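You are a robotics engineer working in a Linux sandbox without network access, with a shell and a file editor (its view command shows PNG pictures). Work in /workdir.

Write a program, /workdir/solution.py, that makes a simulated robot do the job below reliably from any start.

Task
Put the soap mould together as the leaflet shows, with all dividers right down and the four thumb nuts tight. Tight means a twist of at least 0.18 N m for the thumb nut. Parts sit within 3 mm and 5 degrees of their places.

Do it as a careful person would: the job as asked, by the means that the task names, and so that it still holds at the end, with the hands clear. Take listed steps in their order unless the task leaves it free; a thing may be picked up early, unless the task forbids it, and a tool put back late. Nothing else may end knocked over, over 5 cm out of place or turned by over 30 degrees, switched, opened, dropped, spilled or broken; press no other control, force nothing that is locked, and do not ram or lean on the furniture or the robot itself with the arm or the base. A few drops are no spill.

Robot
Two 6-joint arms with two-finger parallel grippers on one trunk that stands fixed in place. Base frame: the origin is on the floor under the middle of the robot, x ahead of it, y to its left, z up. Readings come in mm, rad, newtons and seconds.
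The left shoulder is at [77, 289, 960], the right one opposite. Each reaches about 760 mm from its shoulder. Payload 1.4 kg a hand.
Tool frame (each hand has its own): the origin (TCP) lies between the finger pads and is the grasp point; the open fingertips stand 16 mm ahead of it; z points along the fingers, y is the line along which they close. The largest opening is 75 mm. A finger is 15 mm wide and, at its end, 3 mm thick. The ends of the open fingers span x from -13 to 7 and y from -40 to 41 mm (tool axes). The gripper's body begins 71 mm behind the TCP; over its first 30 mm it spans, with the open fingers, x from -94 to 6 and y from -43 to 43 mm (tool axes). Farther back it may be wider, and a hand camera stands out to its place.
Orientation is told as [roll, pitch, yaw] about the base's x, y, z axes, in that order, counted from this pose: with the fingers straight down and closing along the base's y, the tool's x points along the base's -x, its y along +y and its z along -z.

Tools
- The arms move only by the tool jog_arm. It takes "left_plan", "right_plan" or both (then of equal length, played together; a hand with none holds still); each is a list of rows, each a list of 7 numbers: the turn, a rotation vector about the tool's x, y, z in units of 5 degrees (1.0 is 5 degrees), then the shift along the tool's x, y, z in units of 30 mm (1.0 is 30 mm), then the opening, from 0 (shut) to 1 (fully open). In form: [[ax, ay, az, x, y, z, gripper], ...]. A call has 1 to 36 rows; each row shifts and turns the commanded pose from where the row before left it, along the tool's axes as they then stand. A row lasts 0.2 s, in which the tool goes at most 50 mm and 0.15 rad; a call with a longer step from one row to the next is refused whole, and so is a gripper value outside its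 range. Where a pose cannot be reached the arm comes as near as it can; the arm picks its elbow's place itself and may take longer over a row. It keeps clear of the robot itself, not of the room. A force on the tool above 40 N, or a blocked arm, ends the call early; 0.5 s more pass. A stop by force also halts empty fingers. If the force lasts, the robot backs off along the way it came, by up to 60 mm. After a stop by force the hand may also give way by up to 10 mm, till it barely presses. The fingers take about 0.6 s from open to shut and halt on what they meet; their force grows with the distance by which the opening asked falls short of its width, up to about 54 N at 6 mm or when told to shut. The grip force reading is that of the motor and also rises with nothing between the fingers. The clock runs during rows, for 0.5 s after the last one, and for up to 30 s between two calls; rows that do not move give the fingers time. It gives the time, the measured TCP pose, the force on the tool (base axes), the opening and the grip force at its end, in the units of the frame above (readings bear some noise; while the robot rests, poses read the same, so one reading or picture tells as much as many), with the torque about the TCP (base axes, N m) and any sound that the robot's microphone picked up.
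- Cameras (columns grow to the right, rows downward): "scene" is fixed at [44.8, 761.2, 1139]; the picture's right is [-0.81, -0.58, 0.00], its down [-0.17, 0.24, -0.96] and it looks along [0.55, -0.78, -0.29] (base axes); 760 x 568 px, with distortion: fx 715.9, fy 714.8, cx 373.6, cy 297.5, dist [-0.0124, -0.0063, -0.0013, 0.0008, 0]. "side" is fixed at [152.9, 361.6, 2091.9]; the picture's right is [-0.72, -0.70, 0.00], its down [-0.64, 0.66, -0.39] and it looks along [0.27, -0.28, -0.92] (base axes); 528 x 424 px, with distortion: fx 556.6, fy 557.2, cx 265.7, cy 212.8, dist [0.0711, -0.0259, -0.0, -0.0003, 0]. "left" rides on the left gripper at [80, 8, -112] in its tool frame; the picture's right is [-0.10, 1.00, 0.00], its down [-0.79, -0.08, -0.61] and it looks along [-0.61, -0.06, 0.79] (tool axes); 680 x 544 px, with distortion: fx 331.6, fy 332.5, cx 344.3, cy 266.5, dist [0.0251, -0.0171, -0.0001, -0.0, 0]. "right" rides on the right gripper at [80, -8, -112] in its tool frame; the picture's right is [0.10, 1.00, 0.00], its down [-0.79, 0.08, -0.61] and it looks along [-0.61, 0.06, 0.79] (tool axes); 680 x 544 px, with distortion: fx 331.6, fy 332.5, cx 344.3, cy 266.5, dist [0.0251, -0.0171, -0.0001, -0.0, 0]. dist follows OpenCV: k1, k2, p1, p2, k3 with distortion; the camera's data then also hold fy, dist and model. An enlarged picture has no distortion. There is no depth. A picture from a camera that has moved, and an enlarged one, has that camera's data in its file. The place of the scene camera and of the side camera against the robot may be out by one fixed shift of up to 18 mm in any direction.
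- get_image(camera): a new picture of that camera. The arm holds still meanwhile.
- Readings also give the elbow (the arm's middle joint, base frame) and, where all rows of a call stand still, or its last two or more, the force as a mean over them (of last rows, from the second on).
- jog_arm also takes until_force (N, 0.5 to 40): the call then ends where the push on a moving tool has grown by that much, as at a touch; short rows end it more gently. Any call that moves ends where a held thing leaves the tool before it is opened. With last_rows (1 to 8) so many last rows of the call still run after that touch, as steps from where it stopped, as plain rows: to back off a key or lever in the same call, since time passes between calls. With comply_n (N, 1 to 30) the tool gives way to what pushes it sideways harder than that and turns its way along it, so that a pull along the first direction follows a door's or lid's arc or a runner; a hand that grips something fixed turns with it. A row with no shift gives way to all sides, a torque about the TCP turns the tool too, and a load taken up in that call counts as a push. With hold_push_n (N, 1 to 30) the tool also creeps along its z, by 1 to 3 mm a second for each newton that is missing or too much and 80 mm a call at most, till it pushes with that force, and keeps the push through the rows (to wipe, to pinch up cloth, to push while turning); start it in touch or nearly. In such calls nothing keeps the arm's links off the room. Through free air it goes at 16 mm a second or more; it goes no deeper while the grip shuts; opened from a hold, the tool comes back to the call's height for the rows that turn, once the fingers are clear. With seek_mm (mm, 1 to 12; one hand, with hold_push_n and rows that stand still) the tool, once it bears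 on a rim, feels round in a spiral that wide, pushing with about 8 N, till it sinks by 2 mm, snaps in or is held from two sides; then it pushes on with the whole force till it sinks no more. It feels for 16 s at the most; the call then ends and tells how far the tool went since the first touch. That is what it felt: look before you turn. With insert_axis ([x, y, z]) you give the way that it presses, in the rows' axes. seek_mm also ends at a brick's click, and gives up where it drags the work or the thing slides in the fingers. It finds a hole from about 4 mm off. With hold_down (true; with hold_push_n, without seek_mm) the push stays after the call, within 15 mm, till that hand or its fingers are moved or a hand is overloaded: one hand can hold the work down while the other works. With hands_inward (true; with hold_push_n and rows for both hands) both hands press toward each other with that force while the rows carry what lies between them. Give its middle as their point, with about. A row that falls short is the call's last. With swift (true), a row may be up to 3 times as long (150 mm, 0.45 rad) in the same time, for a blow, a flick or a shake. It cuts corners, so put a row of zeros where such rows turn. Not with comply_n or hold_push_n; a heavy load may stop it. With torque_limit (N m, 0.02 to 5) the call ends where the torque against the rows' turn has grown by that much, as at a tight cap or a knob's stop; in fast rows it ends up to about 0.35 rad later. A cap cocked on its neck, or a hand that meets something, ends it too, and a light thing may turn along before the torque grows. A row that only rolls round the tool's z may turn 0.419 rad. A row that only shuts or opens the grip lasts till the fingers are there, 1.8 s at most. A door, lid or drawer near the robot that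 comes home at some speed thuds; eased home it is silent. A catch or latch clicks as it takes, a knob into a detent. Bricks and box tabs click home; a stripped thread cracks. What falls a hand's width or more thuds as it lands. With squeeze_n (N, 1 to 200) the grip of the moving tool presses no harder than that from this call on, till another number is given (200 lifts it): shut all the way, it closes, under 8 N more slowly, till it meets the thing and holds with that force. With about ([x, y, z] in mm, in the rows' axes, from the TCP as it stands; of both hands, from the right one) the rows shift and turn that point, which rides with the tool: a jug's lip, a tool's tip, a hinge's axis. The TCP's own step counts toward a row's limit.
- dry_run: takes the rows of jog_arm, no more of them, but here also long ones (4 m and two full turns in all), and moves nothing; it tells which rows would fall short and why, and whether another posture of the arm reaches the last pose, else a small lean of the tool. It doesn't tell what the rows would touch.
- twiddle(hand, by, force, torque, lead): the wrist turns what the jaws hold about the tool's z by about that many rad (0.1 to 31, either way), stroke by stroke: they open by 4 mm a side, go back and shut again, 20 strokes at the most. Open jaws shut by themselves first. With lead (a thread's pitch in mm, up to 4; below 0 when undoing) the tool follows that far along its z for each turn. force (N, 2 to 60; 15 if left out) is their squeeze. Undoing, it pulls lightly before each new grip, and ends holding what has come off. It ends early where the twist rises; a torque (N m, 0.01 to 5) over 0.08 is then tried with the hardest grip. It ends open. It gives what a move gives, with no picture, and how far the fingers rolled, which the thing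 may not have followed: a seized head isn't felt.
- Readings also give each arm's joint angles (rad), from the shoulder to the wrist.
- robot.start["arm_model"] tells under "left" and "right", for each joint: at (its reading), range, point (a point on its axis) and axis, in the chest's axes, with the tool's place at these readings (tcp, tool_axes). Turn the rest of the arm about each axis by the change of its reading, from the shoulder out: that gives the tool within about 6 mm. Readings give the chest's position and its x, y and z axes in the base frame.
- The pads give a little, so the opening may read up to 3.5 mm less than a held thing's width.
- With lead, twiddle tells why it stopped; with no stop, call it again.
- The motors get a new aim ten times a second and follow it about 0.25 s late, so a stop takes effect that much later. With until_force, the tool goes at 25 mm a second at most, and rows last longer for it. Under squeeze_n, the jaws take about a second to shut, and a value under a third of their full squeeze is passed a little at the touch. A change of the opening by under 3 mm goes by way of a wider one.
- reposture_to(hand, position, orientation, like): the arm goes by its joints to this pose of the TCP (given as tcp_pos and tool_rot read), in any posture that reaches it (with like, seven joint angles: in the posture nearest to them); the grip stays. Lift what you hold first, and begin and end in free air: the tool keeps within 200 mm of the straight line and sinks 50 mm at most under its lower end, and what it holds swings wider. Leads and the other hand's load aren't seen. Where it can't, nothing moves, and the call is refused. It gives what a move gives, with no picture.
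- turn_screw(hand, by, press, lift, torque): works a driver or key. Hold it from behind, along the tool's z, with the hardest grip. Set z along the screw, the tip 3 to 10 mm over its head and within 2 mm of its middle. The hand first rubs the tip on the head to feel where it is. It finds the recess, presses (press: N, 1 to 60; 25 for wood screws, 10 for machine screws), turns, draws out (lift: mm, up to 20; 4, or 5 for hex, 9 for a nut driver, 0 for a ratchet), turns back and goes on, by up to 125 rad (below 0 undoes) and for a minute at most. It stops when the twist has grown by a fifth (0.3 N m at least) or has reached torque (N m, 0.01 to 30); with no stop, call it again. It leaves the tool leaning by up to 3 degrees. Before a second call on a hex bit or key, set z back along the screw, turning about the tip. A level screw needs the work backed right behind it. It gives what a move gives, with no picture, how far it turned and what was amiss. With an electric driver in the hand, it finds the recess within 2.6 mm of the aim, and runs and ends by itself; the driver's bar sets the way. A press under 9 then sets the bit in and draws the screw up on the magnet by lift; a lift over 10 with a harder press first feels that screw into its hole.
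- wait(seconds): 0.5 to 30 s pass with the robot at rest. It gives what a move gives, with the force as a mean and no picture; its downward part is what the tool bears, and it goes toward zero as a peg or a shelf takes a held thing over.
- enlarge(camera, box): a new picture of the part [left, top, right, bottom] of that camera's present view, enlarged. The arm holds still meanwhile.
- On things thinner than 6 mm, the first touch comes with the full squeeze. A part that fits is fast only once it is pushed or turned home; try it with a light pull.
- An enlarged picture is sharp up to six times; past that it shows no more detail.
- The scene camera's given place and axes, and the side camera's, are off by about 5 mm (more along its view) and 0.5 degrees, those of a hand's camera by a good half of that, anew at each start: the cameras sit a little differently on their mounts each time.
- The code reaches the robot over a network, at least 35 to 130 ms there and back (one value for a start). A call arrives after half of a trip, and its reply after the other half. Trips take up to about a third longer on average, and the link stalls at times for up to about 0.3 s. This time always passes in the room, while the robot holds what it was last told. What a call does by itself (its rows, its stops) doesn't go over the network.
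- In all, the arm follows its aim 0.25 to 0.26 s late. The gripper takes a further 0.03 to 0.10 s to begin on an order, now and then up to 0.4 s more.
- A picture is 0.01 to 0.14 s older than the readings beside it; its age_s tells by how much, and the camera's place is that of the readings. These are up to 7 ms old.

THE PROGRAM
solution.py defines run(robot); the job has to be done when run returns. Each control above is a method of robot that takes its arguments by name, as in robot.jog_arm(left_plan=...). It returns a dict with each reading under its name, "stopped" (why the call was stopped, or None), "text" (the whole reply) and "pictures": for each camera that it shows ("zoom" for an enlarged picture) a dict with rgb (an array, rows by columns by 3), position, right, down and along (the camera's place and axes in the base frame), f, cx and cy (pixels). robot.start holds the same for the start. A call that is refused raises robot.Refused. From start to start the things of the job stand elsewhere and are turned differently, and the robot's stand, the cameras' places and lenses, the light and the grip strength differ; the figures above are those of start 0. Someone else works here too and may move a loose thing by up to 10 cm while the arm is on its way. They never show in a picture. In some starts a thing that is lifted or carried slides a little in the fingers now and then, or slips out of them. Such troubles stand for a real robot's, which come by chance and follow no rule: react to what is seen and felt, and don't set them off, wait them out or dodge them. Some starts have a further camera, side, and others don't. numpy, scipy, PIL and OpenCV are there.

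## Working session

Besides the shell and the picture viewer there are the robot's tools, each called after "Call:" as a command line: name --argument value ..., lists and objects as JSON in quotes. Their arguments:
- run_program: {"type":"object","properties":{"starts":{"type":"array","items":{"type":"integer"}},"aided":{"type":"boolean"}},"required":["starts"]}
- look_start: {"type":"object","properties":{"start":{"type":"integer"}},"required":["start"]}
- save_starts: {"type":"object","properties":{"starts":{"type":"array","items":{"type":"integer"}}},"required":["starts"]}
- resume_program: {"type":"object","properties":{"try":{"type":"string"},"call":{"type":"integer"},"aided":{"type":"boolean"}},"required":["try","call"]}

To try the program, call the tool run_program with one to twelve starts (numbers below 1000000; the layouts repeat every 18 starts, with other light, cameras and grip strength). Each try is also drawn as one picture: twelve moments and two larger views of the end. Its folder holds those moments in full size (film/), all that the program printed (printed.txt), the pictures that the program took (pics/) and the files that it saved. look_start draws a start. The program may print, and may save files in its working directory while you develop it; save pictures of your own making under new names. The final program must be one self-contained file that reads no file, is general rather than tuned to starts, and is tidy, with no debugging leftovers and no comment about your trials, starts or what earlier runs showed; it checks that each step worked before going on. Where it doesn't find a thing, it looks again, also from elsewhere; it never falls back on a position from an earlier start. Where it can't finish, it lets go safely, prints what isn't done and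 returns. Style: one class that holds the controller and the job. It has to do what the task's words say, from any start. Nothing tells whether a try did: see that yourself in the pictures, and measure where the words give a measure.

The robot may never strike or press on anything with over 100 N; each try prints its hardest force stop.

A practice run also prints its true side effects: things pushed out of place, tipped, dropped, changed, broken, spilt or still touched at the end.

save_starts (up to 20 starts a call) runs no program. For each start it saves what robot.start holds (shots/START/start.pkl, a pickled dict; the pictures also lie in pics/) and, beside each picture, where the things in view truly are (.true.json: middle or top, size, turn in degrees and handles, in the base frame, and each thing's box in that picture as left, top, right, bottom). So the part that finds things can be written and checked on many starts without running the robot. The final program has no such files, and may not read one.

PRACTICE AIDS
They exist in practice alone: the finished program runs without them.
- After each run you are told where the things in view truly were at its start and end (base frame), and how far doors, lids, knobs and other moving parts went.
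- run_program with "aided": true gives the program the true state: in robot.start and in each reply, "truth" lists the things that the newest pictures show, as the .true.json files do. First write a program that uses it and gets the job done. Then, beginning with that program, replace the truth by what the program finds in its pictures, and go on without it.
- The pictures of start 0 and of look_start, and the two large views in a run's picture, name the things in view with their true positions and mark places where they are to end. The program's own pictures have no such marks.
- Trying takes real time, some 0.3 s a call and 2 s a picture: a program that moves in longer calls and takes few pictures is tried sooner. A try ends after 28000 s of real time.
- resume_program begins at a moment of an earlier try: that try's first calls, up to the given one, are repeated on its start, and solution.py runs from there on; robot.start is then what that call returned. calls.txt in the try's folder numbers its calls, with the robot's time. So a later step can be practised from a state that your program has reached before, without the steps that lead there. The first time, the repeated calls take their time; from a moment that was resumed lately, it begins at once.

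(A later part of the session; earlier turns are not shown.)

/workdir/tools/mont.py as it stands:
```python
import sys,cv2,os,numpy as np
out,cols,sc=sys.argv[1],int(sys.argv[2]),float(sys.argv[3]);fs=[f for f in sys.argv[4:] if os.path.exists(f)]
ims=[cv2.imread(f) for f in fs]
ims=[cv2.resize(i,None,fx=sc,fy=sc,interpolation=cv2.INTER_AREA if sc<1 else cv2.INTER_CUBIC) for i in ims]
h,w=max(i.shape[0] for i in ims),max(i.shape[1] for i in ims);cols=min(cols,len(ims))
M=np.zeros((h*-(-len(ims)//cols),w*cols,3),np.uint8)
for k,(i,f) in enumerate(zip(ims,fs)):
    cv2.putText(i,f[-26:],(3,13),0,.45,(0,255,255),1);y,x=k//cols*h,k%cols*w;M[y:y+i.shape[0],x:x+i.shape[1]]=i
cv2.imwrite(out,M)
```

```bash
cd /workdir; grep -E "stroke|stopped|tighten| nut [-0-9]" runs/023_start48/log.txt | cut -c1-210 | head -56; for s in 50 51; do grep -E "stopped|tighten| nut [-0-9]" runs/023_start$s/log.txt | cut -c1-190 | awk '/tighten/{printf "%s/%s ",$4,$5;next}{print ""; printf "%s",$0}' ; echo; done
```

```text
12 16.0 trials nut 0.9060017 [ 422.5 -287.5] [0.87 0.75]
12 16.0 found nut 0.87
12 16.0 trials nut 0.8972699 [ 465. -360.] [0.92 0.79]
12 16.0 found nut 0.92
12 16.0 trials nut 0.89595205 [ 442.5 -210. ] [0.92 0.8 ]
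12 16.0 found nut 0.92
12 16.0 trials nut 0.6368885 [467.5 217.5] [0.24 0.27]
12 16.0 trials nut 0.6227154 [467.5 290. ] [0.24 0.27 0.24 0.24]
12 16.0 trials nut 0.6193402 [467.5 252.5] [0.24 0.27 0.24 0.24 0.26 0.29]
12 16.0 trials nut 0.59140843 [467.5 325. ] [0.24 0.27 0.24 0.24 0.26 0.29 0.32 0.33]
63 143.4 trials nut 0.6313362 [467.5 307.5] [0.26 0.29 0.32 0.3  0.35 0.3  0.31 0.27 0.25 0.3  0.29 0.26 0.24 0.28 0.38 0.31 0.26 0.25]
63 143.4 trials nut 0.621134 [467.5 270. ] [0.23 0.25 0.34 0.3  0.42 0.31 0.29 0.33 0.28 0.32 0.32 0.3  0.28 0.29 0.37 0.3  0.3  0.29]
63 143.4 trials nut 0.6202274 [467.5 217.5] [0.31 0.28 0.34 0.34 0.45 0.38 0.33 0.26 0.31 0.39 0.42 0.27 0.32 0.28 0.37 0.3  0.35 0.37]
63 143.4 trials nut 0.6157813 [467.5 337.5] [0.27 0.33 0.38 0.34 0.38 0.4  0.35 0.33 0.32 0.36 0.32 0.32 0.27 0.29 0.36 0.28 0.37 0.31]
75 168.3 trials nut 0.68565893 [467.5 215. ] [0.27 0.28 0.38 0.29 0.33 0.3  0.39 0.42 0.28 0.39 0.38 0.28 0.25 0.27 0.36 0.31 0.3  0.33]
75 168.3 trials nut 0.6688907 [467.5 277.5] [0.23 0.24 0.33 0.26 0.26 0.27 0.34 0.35 0.23 0.39 0.33 0.22 0.19 0.24 0.34 0.25 0.27 0.24]
75 168.3 trials nut 0.6658782 [467.5 242.5] [0.27 0.26 0.37 0.28 0.3  0.27 0.34 0.35 0.23 0.36 0.37 0.25 0.21 0.24 0.37 0.26 0.27 0.29]
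75 168.3 trials nut 0.5985505 [467.5 352.5] [0.27 0.26 0.31 0.29 0.25 0.24 0.29 0.34 0.27 0.27 0.27 0.25 0.2  0.23 0.34 0.32 0.36 0.28]
96 236.4 stroke 24.2 0.08 [ 0.35 -0.52  0.03]
98 253.0 stroke 25.1 0.08 [ 0.21 -0.53 -0.25]
100 271.1 stroke 24.2 0.06 [ 0.25 -0.52  0.28]
102 289.5 stroke 24.9 0.1 [ 0.92 -0.27  0.39]
104 307.7 stroke 24.6 0.09 [ 0.62 -0.34  0.79]
106 312.2 nut 3.166905039914056 (0.9130433655719655, 32) [400.93 -14.88] 1.5560410013355928
108 328.2 stroke 24.6 0.09 [2.25 0.63 1.29]
110 345.9 stroke 24.9 0.08 [2.06 0.69 1.46]
112 364.1 stroke 24.4 0.1 [1.88 0.25 1.55]
114 383.4 stroke 25.1 0.09 [2.44 1.21 1.91]
116 402.1 stroke 24.2 0.03 [0.73 0.59 1.56]
118 406.4 nut 0.45673560591456663 (0.894692516624775, 28) [400.8  -16.26] 1.557268180557388
122 423.1 stopped stopped in row 26 (right hand): the torque grew by the amount asked; the commanded pose is now the measured one 25.1 0.45673560591456663 -3.006713069866903
124 427.3 nut 0.058827783723991445 (0.905620699859711, 32) [401.24 -17.4 ] 1.5567621061156076
125 429.4 tighten 0.07 -0.01 37.2 -0.88 [ -4. -21.  14. -18.  18.  13.]
126 431.0 tighten 0.08 -0.0 37.2 -0.944 [ -6.  14. -20. -10.  15.  14.]
127 432.6 tighten 0.04 -0.02 37.2 -1.01 [ -5.  -3. -20.  16.  10.  10.]
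128 434.4 tighten 0.24 0.04 24.6 -1.054 [ -2.  15. -19.  15.  19.  24.]
129 436.0 tighten 0.26 0.1 24.6 -1.11 [ -0.  15. -19.  14.  22.  28.]
130 437.6 tighten 0.31 0.19 24.6 -1.166 [ -4.  16. -20.  16.  20.  31.]
131 439.1 tighten 0.36 0.23 24.6 -1.224 [ -5.  16. -21.  16.  20.  33.]
132 440.7 tighten 0.41 0.28 24.6 -1.276 [ -3.  17. -22.  18.  22.  40.]
133 442.3 tighten 0.46 0.33 24.6 -1.332 [ -5.  18. -24.  21.  22.  45.]
149 464.6 trials nut 0.6404836 [467.5 217.5] [0.25 0.29 0.31 0.28 0.41 0.31 0.35 0.28 0.36 0.34 0.4  0.28 0.27 0.24 0.37 0.34 0.3  0.31]
149 464.6 trials nut 0.6242565 [467.5 297.5] [0.27 0.28 0.3  0.3  0.36 0.26 0.31 0.34 0.28 0.27 0.3  0.25 0.23 0.27 0.4  0.28 0.28 0.23]
149 464.6 trials nut 0.62298864 [467.5 267.5] [0.29 0.26 0.33 0.3  0.38 0.27 0.31 0.29 0.26 0.34 0.28 0.28 0.26 0.28 0.36 0.28 0.3  0.27]
149 464.6 trials nut 0.5954454 [467.5 325. ] [0.27 0.31 0.35 0.33 0.41 0.29 0.35 0.37 0.35 0.3  0.36 0.26 0.3  0.28 0.4  0.31 0.33 0.33]
172 536.6 stroke 24.9 0.11 [-1.72 -0.29 -0.56]
174 555.4 stroke 24.2 0.06 [-1.89 -0.5   0.87]
176 573.1 stroke 25.1 0.1 [-1.57  0.1   1.5 ]
178 591.9 stroke 24.2 0.07 [-1.2  -0.04  1.67]
180 610.7 stroke 25.1 0.11 [-1.5   0.08  2.31]
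182 615.1 nut 3.2243691597308413 (0.8934788425154429, 33) [399.76 -17.53] 1.5572636839889735
184 631.6 stroke 24.2 0.08 [1.17 0.19 2.41]
186 650.5 stroke 25.1 0.07 [0.16 0.23 3.02]
188 667.9 stroke 24.2 0.08 [-0.66  0.5   2.9 ]
190 687.9 stroke 25.1 0.07 [-0.63  0.69  3.31]
192 707.6 stroke 24.2 0.06 [-0.47  1.03  3.86]

12 15.8 trials nut 0.8932743 [420.  -87.5] [0.94 0.78]
12 15.8 found nut 0.94
12 15.8 trials nut 0.8844923 [ 437.5 -230. ] [0.95 0.8 ]
12 15.8 found nut 0.95
12 15.8 trials nut 0.85962224 [ 382.5 -187.5] [0.79 0.63]
12 15.8 found nut 0.79
12 15.8 trials nut 0.78522474 [ 442.5 -347.5] [0.74 0.72]
12 15.8 found nut 0.74
65 135.8 trials nut 0.77216834 [ 442.5 -347.5] [0.72 0.71 0.88 0.65 0.56 0.58 0.58 0.74 0.66 0.69 0.65 0.58 0.56 0.66 0.59 0.58 0.6  0.7 ]
65 135.8 found nut 0.88
80 175.0 trials nut 0.9136797 [480.  -97.5] [0.89 0.7 ]
80 175.0 found nut 0.89
113 301.2 stopped stopped in row 5 (right hand): the torque grew by the amount asked; the commanded pose is now the measured one 24.2 4.2659683351483295 -0.14318729108800143
115 304.4 nut 4.235508310478771 (0.8166111581509533, 33) [407.8   77.55] -1.5899445938391574
127 398.8 nut 1.3045915732366566 (0.8817067364154723, 33) [408.37  76.43] -1.5898788885274528
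133 432.1 stopped stopped in row 22 (right hand): the torque grew by the amount asked; the commanded pose is now the measured one 24.6 0.7475492724150214 -2.6045795805768006
135 435.5 nut 0.34299566956131855 (0.9069211984127149, 33) [408.42  76.24] -1.59054817706920.11/0.0 0.13/0.0 0.08/0.0 0.29/0.06 0.25/0.1 0.31/0.18 0.37/0.2 0.41/0.26 0.38/0.28 0.42/0.3 
183 582.9 stopped stopped in row 5 (right hand): the torque grew by the amount asked; the commanded pose is now the measured one 24.2 3.3783323330335975 -0.11984134925375711
185 586.3 nut 3.9962442738296176 (0.8927915985266565, 32) [406.45  77.82] -1.5914247348177737
197 682.1 nut 0.7235463621840026 (0.9011536011817857, 32) [406.28  75.87] -1.598799645368609
203 717.4 stopped stopped in row 29 (right hand): the torque grew by the amount asked; the commanded pose is now the measured one 24.2 0.1665040613623674 -3.1265230563465223
205 721.2 nut -0.2413477042001233 (0.9160482235542758, 32) [406.85  74.16] -1.60468070166591440.09/0.0 0.06/-0.01 0.11/0.0 0.32/0.08 0.31/0.16 0.33/0.23 0.39/0.26 0.4/0.29 0.4/0.31 

12 20.2 trials nut 0.9040343 [ 520.  -182.5] [0.93 0.83]
12 20.2 found nut 0.93
12 20.2 trials nut 0.9014391 [ 500. -125.] [0.91 0.81]
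12 20.2 found nut 0.91
12 20.2 trials nut 0.8804393 [ 500. -245.] [0.95 0.85]
12 20.2 found nut 0.95
12 20.2 trials nut 0.5707352 [547.5 282.5] [0.45 0.44]
12 20.2 trials nut 0.39072675 [625. 295.] [0.45 0.44 0.41 0.35]
12 20.2 trials nut 0.3856207 [ 502.5 -380. ] [0.45 0.44 0.41 0.35 0.38 0.35]
12 20.2 trials nut 0.38033468 [495.  307.5] [0.45 0.44 0.41 0.35 0.38 0.35 0.29 0.31]
45 113.2 trials nut 0.559065 [552.5 285. ] [0.41 0.38]
45 113.2 trials nut 0.45618364 [ 450.  -102.5] [0.41 0.38 0.18 0.12]
45 113.2 trials nut 0.42154396 [630.  302.5] [0.41 0.38 0.18 0.12 0.33 0.3 ]
45 113.2 trials nut 0.40870917 [ 507.5 -380. ] [0.41 0.38 0.18 0.12 0.33 0.3  0.42 0.35]
97 225.8 trials nut 0.611018 [550. 285.] [0.41 0.39 0.45 0.33 0.38 0.27 0.3  0.37 0.45 0.48 0.53 0.45 0.38 0.34 0.36 0.43 0.39 0.45]
97 225.8 trials nut 0.39254588 [627.5 295. ] [0.37 0.42 0.37 0.32 0.34 0.26 0.39 0.36 0.36 0.41 0.28 0.4  0.44 0.45 0.45 0.41 0.39 0.31]
97 225.8 trials nut 0.37652826 [575.  492.5] [0.29 0.36 0.29 0.27 0.24 0.24 0.28 0.24 0.27 0.29 0.32 0.26 0.28 0.23 0.38 0.33 0.31 0.3 ]
97 225.8 trials nut 0.37573498 [ 505.  -382.5] [0.39 0.33 0.4  0.42 0.4  0.34 0.39 0.39 0.4  0.37 0.38 0.34 0.39 0.41 0.36 0.39 0.36 0.32]
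97 225.8 found nut 0.53
132 379.4 nut 3.3286427846506967 (0.8457234268961595, 32) [464.76  59.73] -1.5701938142799448
144 473.2 nut 0.5624329449567256 (0.8616959461426585, 32) [463.9   58.08] -1.5682024476195535
148 490.5 stopped stopped in row 28 (right hand): the torque grew by the amount asked; the commanded pose is now the measured one 25.2 0.5624329449567256 -3.171767160574759
150 494.1 nut 0.13159623886049587 (0.8552656172442141, 32) [463.56  57.64] -1.56773624940105450.13/0.0 0.09/0.0 0.09/0.0 0.28/0.05 0.25/0.1 0.31/0.18 0.38/0.21 0.42/0.27 0.48/0.32 
191 577.1 stopped stopped in row 24 (right hand): the torque grew by the amount asked; the commanded pose is now the measured one 24.4 5.541794888108484 -2.5563456547244217
193 580.9 nut 5.354766554947034 (0.8373362005625037, 34) [464.52  57.1 ] -1.5587160330781586
197 587.7 stopped stopped in row 5 (right hand): the torque grew by the amount asked; the commanded pose is now the measured one 24.2 5.354766554947034 -0.06935209660816843
199 590.5 nut 5.953871737249017 (0.9063502117700571, 34) [461.84  56.66] -1.5729004388081755
205 621.2 stopped stopped in row 24 (right hand): the torque grew by the amount asked; the commanded pose is now the measured one 24.2 5.54006888521009 -2.5737980826401485
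207 625.0 nut 4.646626249467239 (0.8575502587948193, 34) [460.76  56.02] -1.5849509497772059
211 639.6 stopped stopped in row 24 (right hand): the torque grew by the amount asked; the commanded pose is now the measured one 23.9 4.646626249467239 -2.581165176127322
213 643.4 nut 4.219713603275622 (0.8889922720759987, 34) [460.04  55.42] -1.5941112930665087
217 658.5 stopped stopped in row 24 (right hand): the torque grew by the amount asked; the commanded pose is now the measured one 24.2 4.219713603275622 -2.5568976858953283
219 662.3 nut 3.8762639827197134 (0.8732419450423322, 34) [458.92  55.31] -1.6002042098774527
223 677.4 stopped stopped in row 24 (right hand): the torque grew by the amount asked; the commanded pose is now the measured one 24.2 3.8762639827197134 -2.577315068081983
225 681.2 nut 3.445960560108851 (0.8689212520028663, 34) [457.72  55.08] -1.6065667507971926
229 694.9 stopped stopped in row 24 (right hand): the torque grew by the amount asked; the commanded pose is now the measured one 23.9 3.445960560108851 -2.54639655097926
231 698.6 nut 3.180241307207787 (0.8876952666742245, 34) [457.07  54.36] -1.61461013854859740.09/0.0 0.11/0.0 0.07/0.0 0.12/0.01 0.1/0.01 0.15/0.03 0.11/0.03 
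252 790.7 nut 1.0696237196195781 (0.885982695794264, 34) [454.63  53.52] -1.633022650547983
256 805.8 stopped stopped in row 24 (right hand): the torque grew by the amount asked; the commanded pose is now the measured one 24.2 1.0696237196195781 -2.589418774731855
258 809.8 nut 0.7553922419736239 (0.873265935517725, 34) [453.76  53.38] -1.63777164611110960.1/0.0 0.09/0.0 0.11/0.0 0.13/0.01 0.16/0.03 0.15/0.05 0.11/0.04 
273 850.6 stopped stopped in row 18 (right hand): the torque grew by the amount asked; the commanded pose is now the measured one 25.0 0.3415893899346969 -1.819438694525159
275 853.2 nut -0.025222927599372724 (0.8955619581066141, 34) [452.07  52.68] -1.64968088453076110.1/0.0 0.08/0.0 0.11/0.0 0.27/0.06 0.34/0.14 0.34/0.22 0.19/0.19 0.3/0.18 0.41/0.2 0.4/0.27 0.47/0.33 
```

```bash
cd /workdir; for s in 48 51; do grep -E "trials nut|found nut|SETBACK" runs/023_start$s/log.txt | cut -c1-200; echo; done; grep -E "plan nut|reconsider|gripped|SETBACK|trials nut|found nut" runs/023_start50/log.txt | tail -18 | cut -c1-230
```

```text
12 16.0 trials nut 0.9060017 [ 422.5 -287.5] [0.87 0.75]
12 16.0 found nut 0.87
12 16.0 trials nut 0.8972699 [ 465. -360.] [0.92 0.79]
12 16.0 found nut 0.92
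12 16.0 trials nut 0.89595205 [ 442.5 -210. ] [0.92 0.8 ]
12 16.0 found nut 0.92
12 16.0 trials nut 0.6368885 [467.5 217.5] [0.24 0.27]
12 16.0 trials nut 0.6227154 [467.5 290. ] [0.24 0.27 0.24 0.24]
12 16.0 trials nut 0.6193402 [467.5 252.5] [0.24 0.27 0.24 0.24 0.26 0.29]
12 16.0 trials nut 0.59140843 [467.5 325. ] [0.24 0.27 0.24 0.24 0.26 0.29 0.32 0.33]
63 143.4 trials nut 0.6313362 [467.5 307.5] [0.26 0.29 0.32 0.3  0.35 0.3  0.31 0.27 0.25 0.3  0.29 0.26 0.24 0.28 0.38 0.31 0.26 0.25]
63 143.4 trials nut 0.621134 [467.5 270. ] [0.23 0.25 0.34 0.3  0.42 0.31 0.29 0.33 0.28 0.32 0.32 0.3  0.28 0.29 0.37 0.3  0.3  0.29]
63 143.4 trials nut 0.6202274 [467.5 217.5] [0.31 0.28 0.34 0.34 0.45 0.38 0.33 0.26 0.31 0.39 0.42 0.27 0.32 0.28 0.37 0.3  0.35 0.37]
63 143.4 trials nut 0.6157813 [467.5 337.5] [0.27 0.33 0.38 0.34 0.38 0.4  0.35 0.33 0.32 0.36 0.32 0.32 0.27 0.29 0.36 0.28 0.37 0.31]
75 168.3 trials nut 0.68565893 [467.5 215. ] [0.27 0.28 0.38 0.29 0.33 0.3  0.39 0.42 0.28 0.39 0.38 0.28 0.25 0.27 0.36 0.31 0.3  0.33]
75 168.3 trials nut 0.6688907 [467.5 277.5] [0.23 0.24 0.33 0.26 0.26 0.27 0.34 0.35 0.23 0.39 0.33 0.22 0.19 0.24 0.34 0.25 0.27 0.24]
75 168.3 trials nut 0.6658782 [467.5 242.5] [0.27 0.26 0.37 0.28 0.3  0.27 0.34 0.35 0.23 0.36 0.37 0.25 0.21 0.24 0.37 0.26 0.27 0.29]
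75 168.3 trials nut 0.5985505 [467.5 352.5] [0.27 0.26 0.31 0.29 0.25 0.24 0.29 0.34 0.27 0.27 0.27 0.25 0.2  0.23 0.34 0.32 0.36 0.28]
149 464.6 trials nut 0.6404836 [467.5 217.5] [0.25 0.29 0.31 0.28 0.41 0.31 0.35 0.28 0.36 0.34 0.4  0.28 0.27 0.24 0.37 0.34 0.3  0.31]
149 464.6 trials nut 0.6242565 [467.5 297.5] [0.27 0.28 0.3  0.3  0.36 0.26 0.31 0.34 0.28 0.27 0.3  0.25 0.23 0.27 0.4  0.28 0.28 0.23]
149 464.6 trials nut 0.62298864 [467.5 267.5] [0.29 0.26 0.33 0.3  0.38 0.27 0.31 0.29 0.26 0.34 0.28 0.28 0.26 0.28 0.36 0.28 0.3  0.27]
149 464.6 trials nut 0.5954454 [467.5 325. ] [0.27 0.31 0.35 0.33 0.41 0.29 0.35 0.37 0.35 0.3  0.36 0.26 0.3  0.28 0.4  0.31 0.33 0.33]

12 20.2 trials nut 0.9040343 [ 520.  -182.5] [0.93 0.83]
12 20.2 found nut 0.93
12 20.2 trials nut 0.9014391 [ 500. -125.] [0.91 0.81]
12 20.2 found nut 0.91
12 20.2 trials nut 0.8804393 [ 500. -245.] [0.95 0.85]
12 20.2 found nut 0.95
12 20.2 trials nut 0.5707352 [547.5 282.5] [0.45 0.44]
12 20.2 trials nut 0.39072675 [625. 295.] [0.45 0.44 0.41 0.35]
12 20.2 trials nut 0.3856207 [ 502.5 -380. ] [0.45 0.44 0.41 0.35 0.38 0.35]
12 20.2 trials nut 0.38033468 [495.  307.5] [0.45 0.44 0.41 0.35 0.38 0.35 0.29 0.31]
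32 83.8 SETBACK the end is not where it was
45 113.2 trials nut 0.559065 [552.5 285. ] [0.41 0.38]
45 113.2 trials nut 0.45618364 [ 450.  -102.5] [0.41 0.38 0.18 0.12]
45 113.2 trials nut 0.42154396 [630.  302.5] [0.41 0.38 0.18 0.12 0.33 0.3 ]
45 113.2 trials nut 0.40870917 [ 507.5 -380. ] [0.41 0.38 0.18 0.12 0.33 0.3  0.42 0.35]
49 131.4 SETBACK the end is not where it was
52 140.7 SETBACK the end lies otherwise than it seemed to
97 225.8 trials nut 0.611018 [550. 285.] [0.41 0.39 0.45 0.33 0.38 0.27 0.3  0.37 0.45 0.48 0.53 0.45 0.38 0.34 0.36 0.43 0.39 0.45]
97 225.8 trials nut 0.39254588 [627.5 295. ] [0.37 0.42 0.37 0.32 0.34 0.26 0.39 0.36 0.36 0.41 0.28 0.4  0.44 0.45 0.45 0.41 0.39 0.31]
97 225.8 trials nut 0.37652826 [575.  492.5] [0.29 0.36 0.29 0.27 0.24 0.24 0.28 0.24 0.27 0.29 0.32 0.26 0.28 0.23 0.38 0.33 0.31 0.3 ]
97 225.8 trials nut 0.37573498 [ 505.  -382.5] [0.39 0.33 0.4  0.42 0.4  0.34 0.39 0.39 0.4  0.37 0.38 0.34 0.39 0.41 0.36 0.39 0.36 0.32]
97 225.8 found nut 0.53

12 15.8 trials nut 0.78522474 [ 442.5 -347.5] [0.74 0.72]
12 15.8 found nut 0.74
36 86.5 gripped 21.8 [ 0.24  0.67  0.96  0.    0.   -0.  ]
65 135.8 trials nut 0.77216834 [ 442.5 -347.5] [0.72 0.71 0.88 0.65 0.56 0.58 0.58 0.74 0.66 0.69 0.65 0.58 0.56 0.66 0.59 0.58 0.6  0.7 ]
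65 135.8 found nut 0.88
65 135.8 plan nut right False 4.4 0.0 [0.23 1.28 3.25] -0.1509564086358702
69 150.7 reconsider [0.89 0.41 0.38 0.89 0.29 0.26 0.33 0.27 0.32 0.32 0.26 0.31 0.26 0.27 0.25 0.3  0.33 0.28 0.25] [ 42   2 176  42  42  46  45  43  44  43  43  89  89  89  87  89  89  91  90]
72 157.2 gripped 24.0 [ 0.88 -0.73 -0.7  -0.   -0.   -0.  ]
79 175.0 reconsider [0.23 0.15 0.49 0.23 0.13 0.18 0.17 0.2  0.23 0.14 0.17 0.3  0.16 0.15 0.13 0.13 0.16 0.12 0.21] [ 23   2 178  44  41  42  43  43  43  43  42  91  90  88  89  88  89  89  87]
80 175.0 trials nut 0.9136797 [480.  -97.5] [0.89 0.7 ]
80 175.0 found nut 0.89
80 175.0 SETBACK the nut is not where it was
81 179.4 plan nut right True 0.8 0.0 [-0.62  0.    4.8 ] 0.2617993877991494
83 183.8 reconsider [0.8  0.79 0.71 0.37 0.34 0.37 0.34 0.34 0.55 0.69 0.63 0.39 0.34 0.58 0.31 0.26 0.49 0.6  0.44] [  0   0 179  42  43  41  38  41  49  45  45  89  91  90  90  88  89  90  88]
86 190.3 gripped 23.8 [ 5.43  1.01  0.44  0.01  0.01 -0.  ]
149 456.8 plan nut right True 0.8 0.0 [-0.62  0.    4.8 ] 0.2617993877991494
151 460.9 reconsider [0.88 0.88 0.75 0.41 0.35 0.43 0.36 0.37 0.54 0.69 0.59 0.35 0.34 0.67 0.32 0.26 0.48 0.66 0.46] [  1   1 179  45  42  40  40  40  45  43  45  88  93  92  91  90  88  89  89]
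154 468.1 gripped 23.8 [ 0.4   1.3  -0.13 -0.    0.    0.  ]
```

```bash
cd /workdir; ls runs/023_start48/o00[56]*_r.jpg runs/023_start48/o007*_r.jpg runs/023_start51/o009*_r.jpg runs/023_start50/o007[89]* | xargs -n1 basename | tr '\n' ' '; python3 tools/mont.py v/m.jpg 3 0.72 runs/023_start48/o0057_r.jpg runs/023_start48/o0060_r.jpg runs/023_start48/o0063_r.jpg runs/023_start48/o0066_r.jpg runs/023_start48/o0069_r.jpg runs/023_start48/o0072_r.jpg runs/023_start50/o0079_r.jpg runs/023_start50/o0080_r.jpg runs/023_start51/o0094_r.jpg; python3 tools/ctx.py 023_50 72 80 r | cut -c1-170
```

```text
o0051_r.jpg o0054_r.jpg o0057_r.jpg o0060_r.jpg o0063_r.jpg o0066_r.jpg o0069_r.jpg o0072_r.jpg o0075_r.jpg o0078_r.jpg o0079_r.jpg o0091_r.jpg o0094_r.jpg o0097_r.jpg 72 157 r 2 op0 200 -> [ 453 -347  767] w 24.0 g 54.1 F [2 0 0] 
      72 gripped 24.0 [ 0.88 -0.73 -0.7 -0. -0. -0. ]
73 159 r 7 op0  -> [ 452 -347  803] w 24.0 g 53.8 F [ 0  0 -5] 
74 168 r 36 op0  -> [470 -96 863] w 24.0 g 54.1 F [-1  0  3] 
75 170 r 7 op0  -> [483 -90 809] w 24.0 g 54.0 F [-3  0  2] 
76 172 r 9 op0  -> [485 -88 780] w 24.0 g 53.8 F [1 0 3] 
77 173 r 2 op43  -> [486 -89 781] w 43.0 g 0.1 F [-1 -1  0] 
78 175 r 7 op43  -> [ 479 -113  819] w 43.0 g 0.1 F [ 7  2 -2] 
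      79 look right ba 0.68/22 nu 0.37/28 SHAKEN base nut table right
      79 reconsider [0.23 0.15 0.49 0.23 0.13 0.18 0.17 0.2 0.23 0.14 0.17 0.3 0.16 0.15 0.13 0.13 0.16 0.12 0.21] [ 23 2 178 44 41 42 43 43 43 43 42 91 90 88 89 88 89 89
      80 look right ba 0.85/165 sh 0.66/24 sh 0.72/87 SHAKEN end short divider short divider table right
      80 racks nut []
      80 trials nut 0.91 [480. -97.5] [0.89 0.7 ]
      80 found nut 0.89
      80 SETBACK the nut is not where it was
```

View /workdir/v/m.jpg

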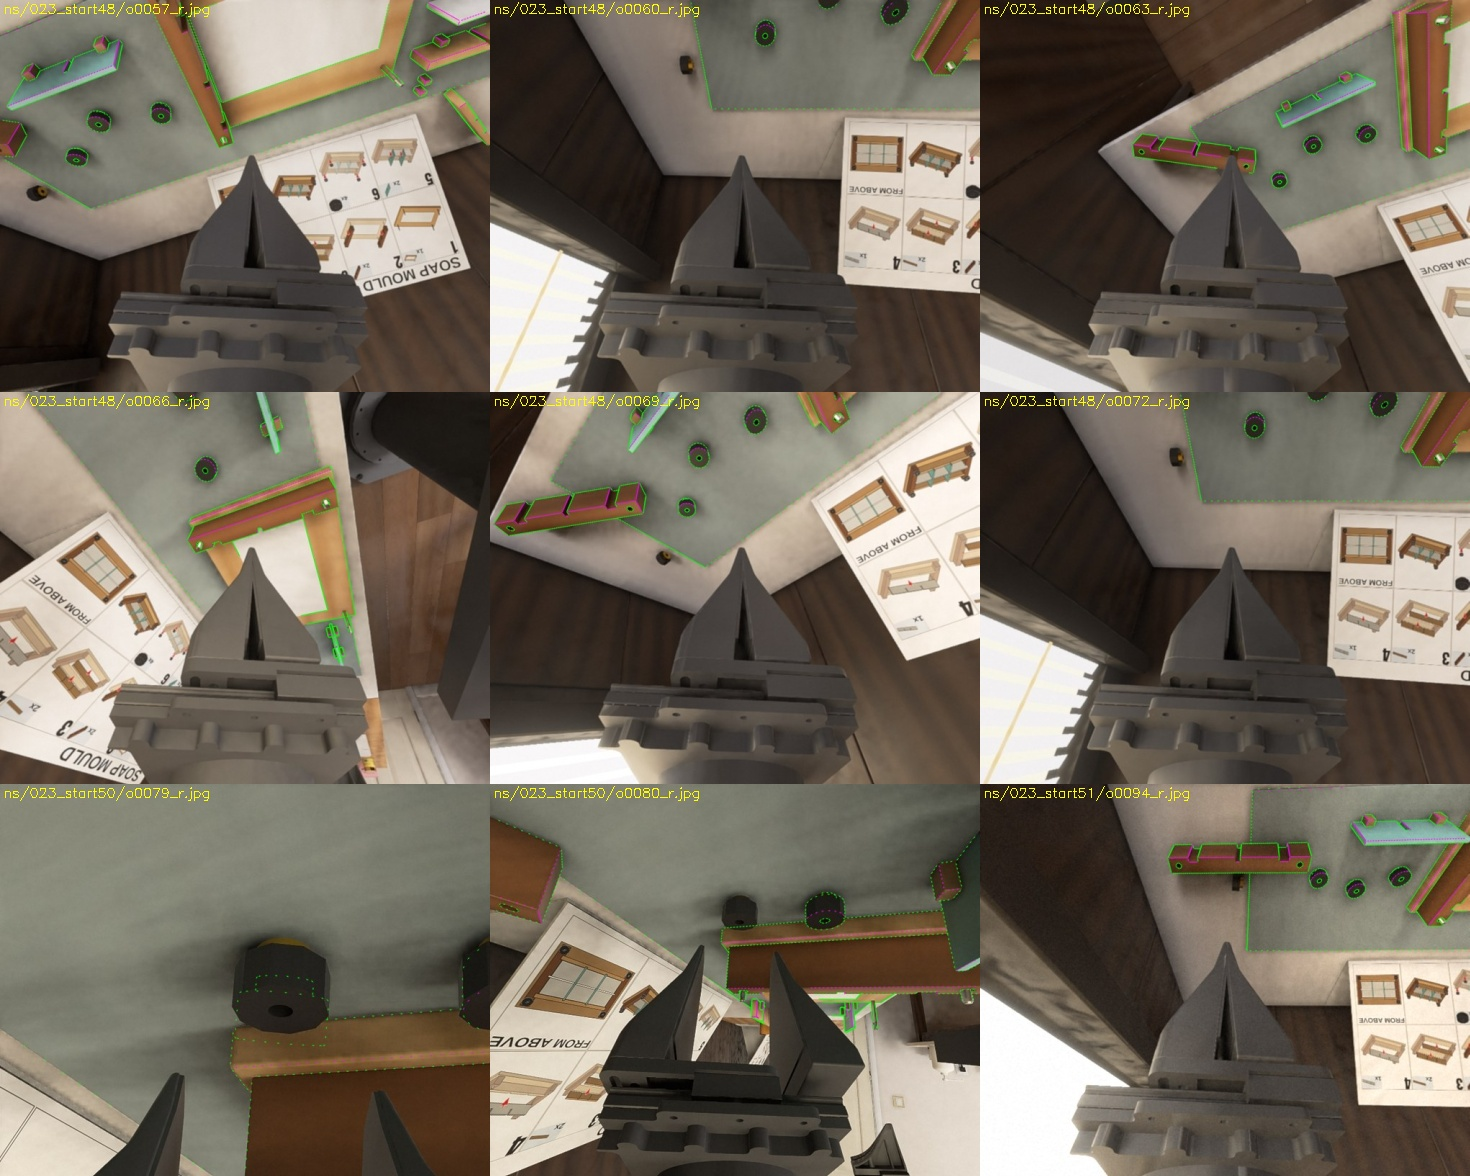

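```bash
cd /workdir && wc -l src/* && ls dev tools && cat build.py
```

```text
   566 src/10_geometry.py
   156 src/20_state.py
   214 src/30_vision.py
   227 src/40_finding.py
   209 src/50_motion.py
   104 src/60_survey.py
    91 src/70_base.py
   164 src/80_planning.py
   173 src/85_handling.py
   177 src/86_fitting.py
   131 src/87_nuts.py
   160 src/90_job.py
  2372 total
dev:
common.py
e1.py
e2.py
e3.py
e4.py
e5.py
e6.py
full.py
nuts.py

tools:
P0.json
all.sh
all2.sh
an6.py
base.py
calib.py
calsolve.py
core.py
ctx.py
drift.py
ed.py
fing.py
geo5.py
geo6.py
kin.py
lag.py
mont.py
names.py
off.py
plan18.py
plot.py
rep.py
replay.py
reps.py
sumlog.py
t1.py
t10.py
t11.py
t12.py
t13.py
t14.py
t15.py
t16.py
t17.py
t18.py
t19.py
t2.py
t20.py
t21.py
t22.py
t23.py
t24.py
t25.py
t26.py
t3.py
t30.py
t31.py
t32.py
t33.py
t34.py
t35.py
t36.py
t37.py
t4.py
t40.py
t41.py
t42.py
t43.py
t44.py
t45.py
t46.py
t47.py
t48.py
t49.py
t5.py
t50.py
t51.py
t52.py
t53.py
t54.py
t55.py
t56.py
t6.py
t7.py
t8.py
t9.py
vis0.py
wall.py
import glob,sys,py_compile
s=''.join(open(f).read() for f in sorted(glob.glob('/workdir/src/*.py')))
open('/workdir/tools/core.py','w').write(s)
if len(sys.argv)>1: s+='\n'+open('/workdir/dev/common.py').read()+'\n'+open(sys.argv[1]).read()
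open('/workdir/solution.py','w').write(s);compile(s,'solution.py','exec')
```

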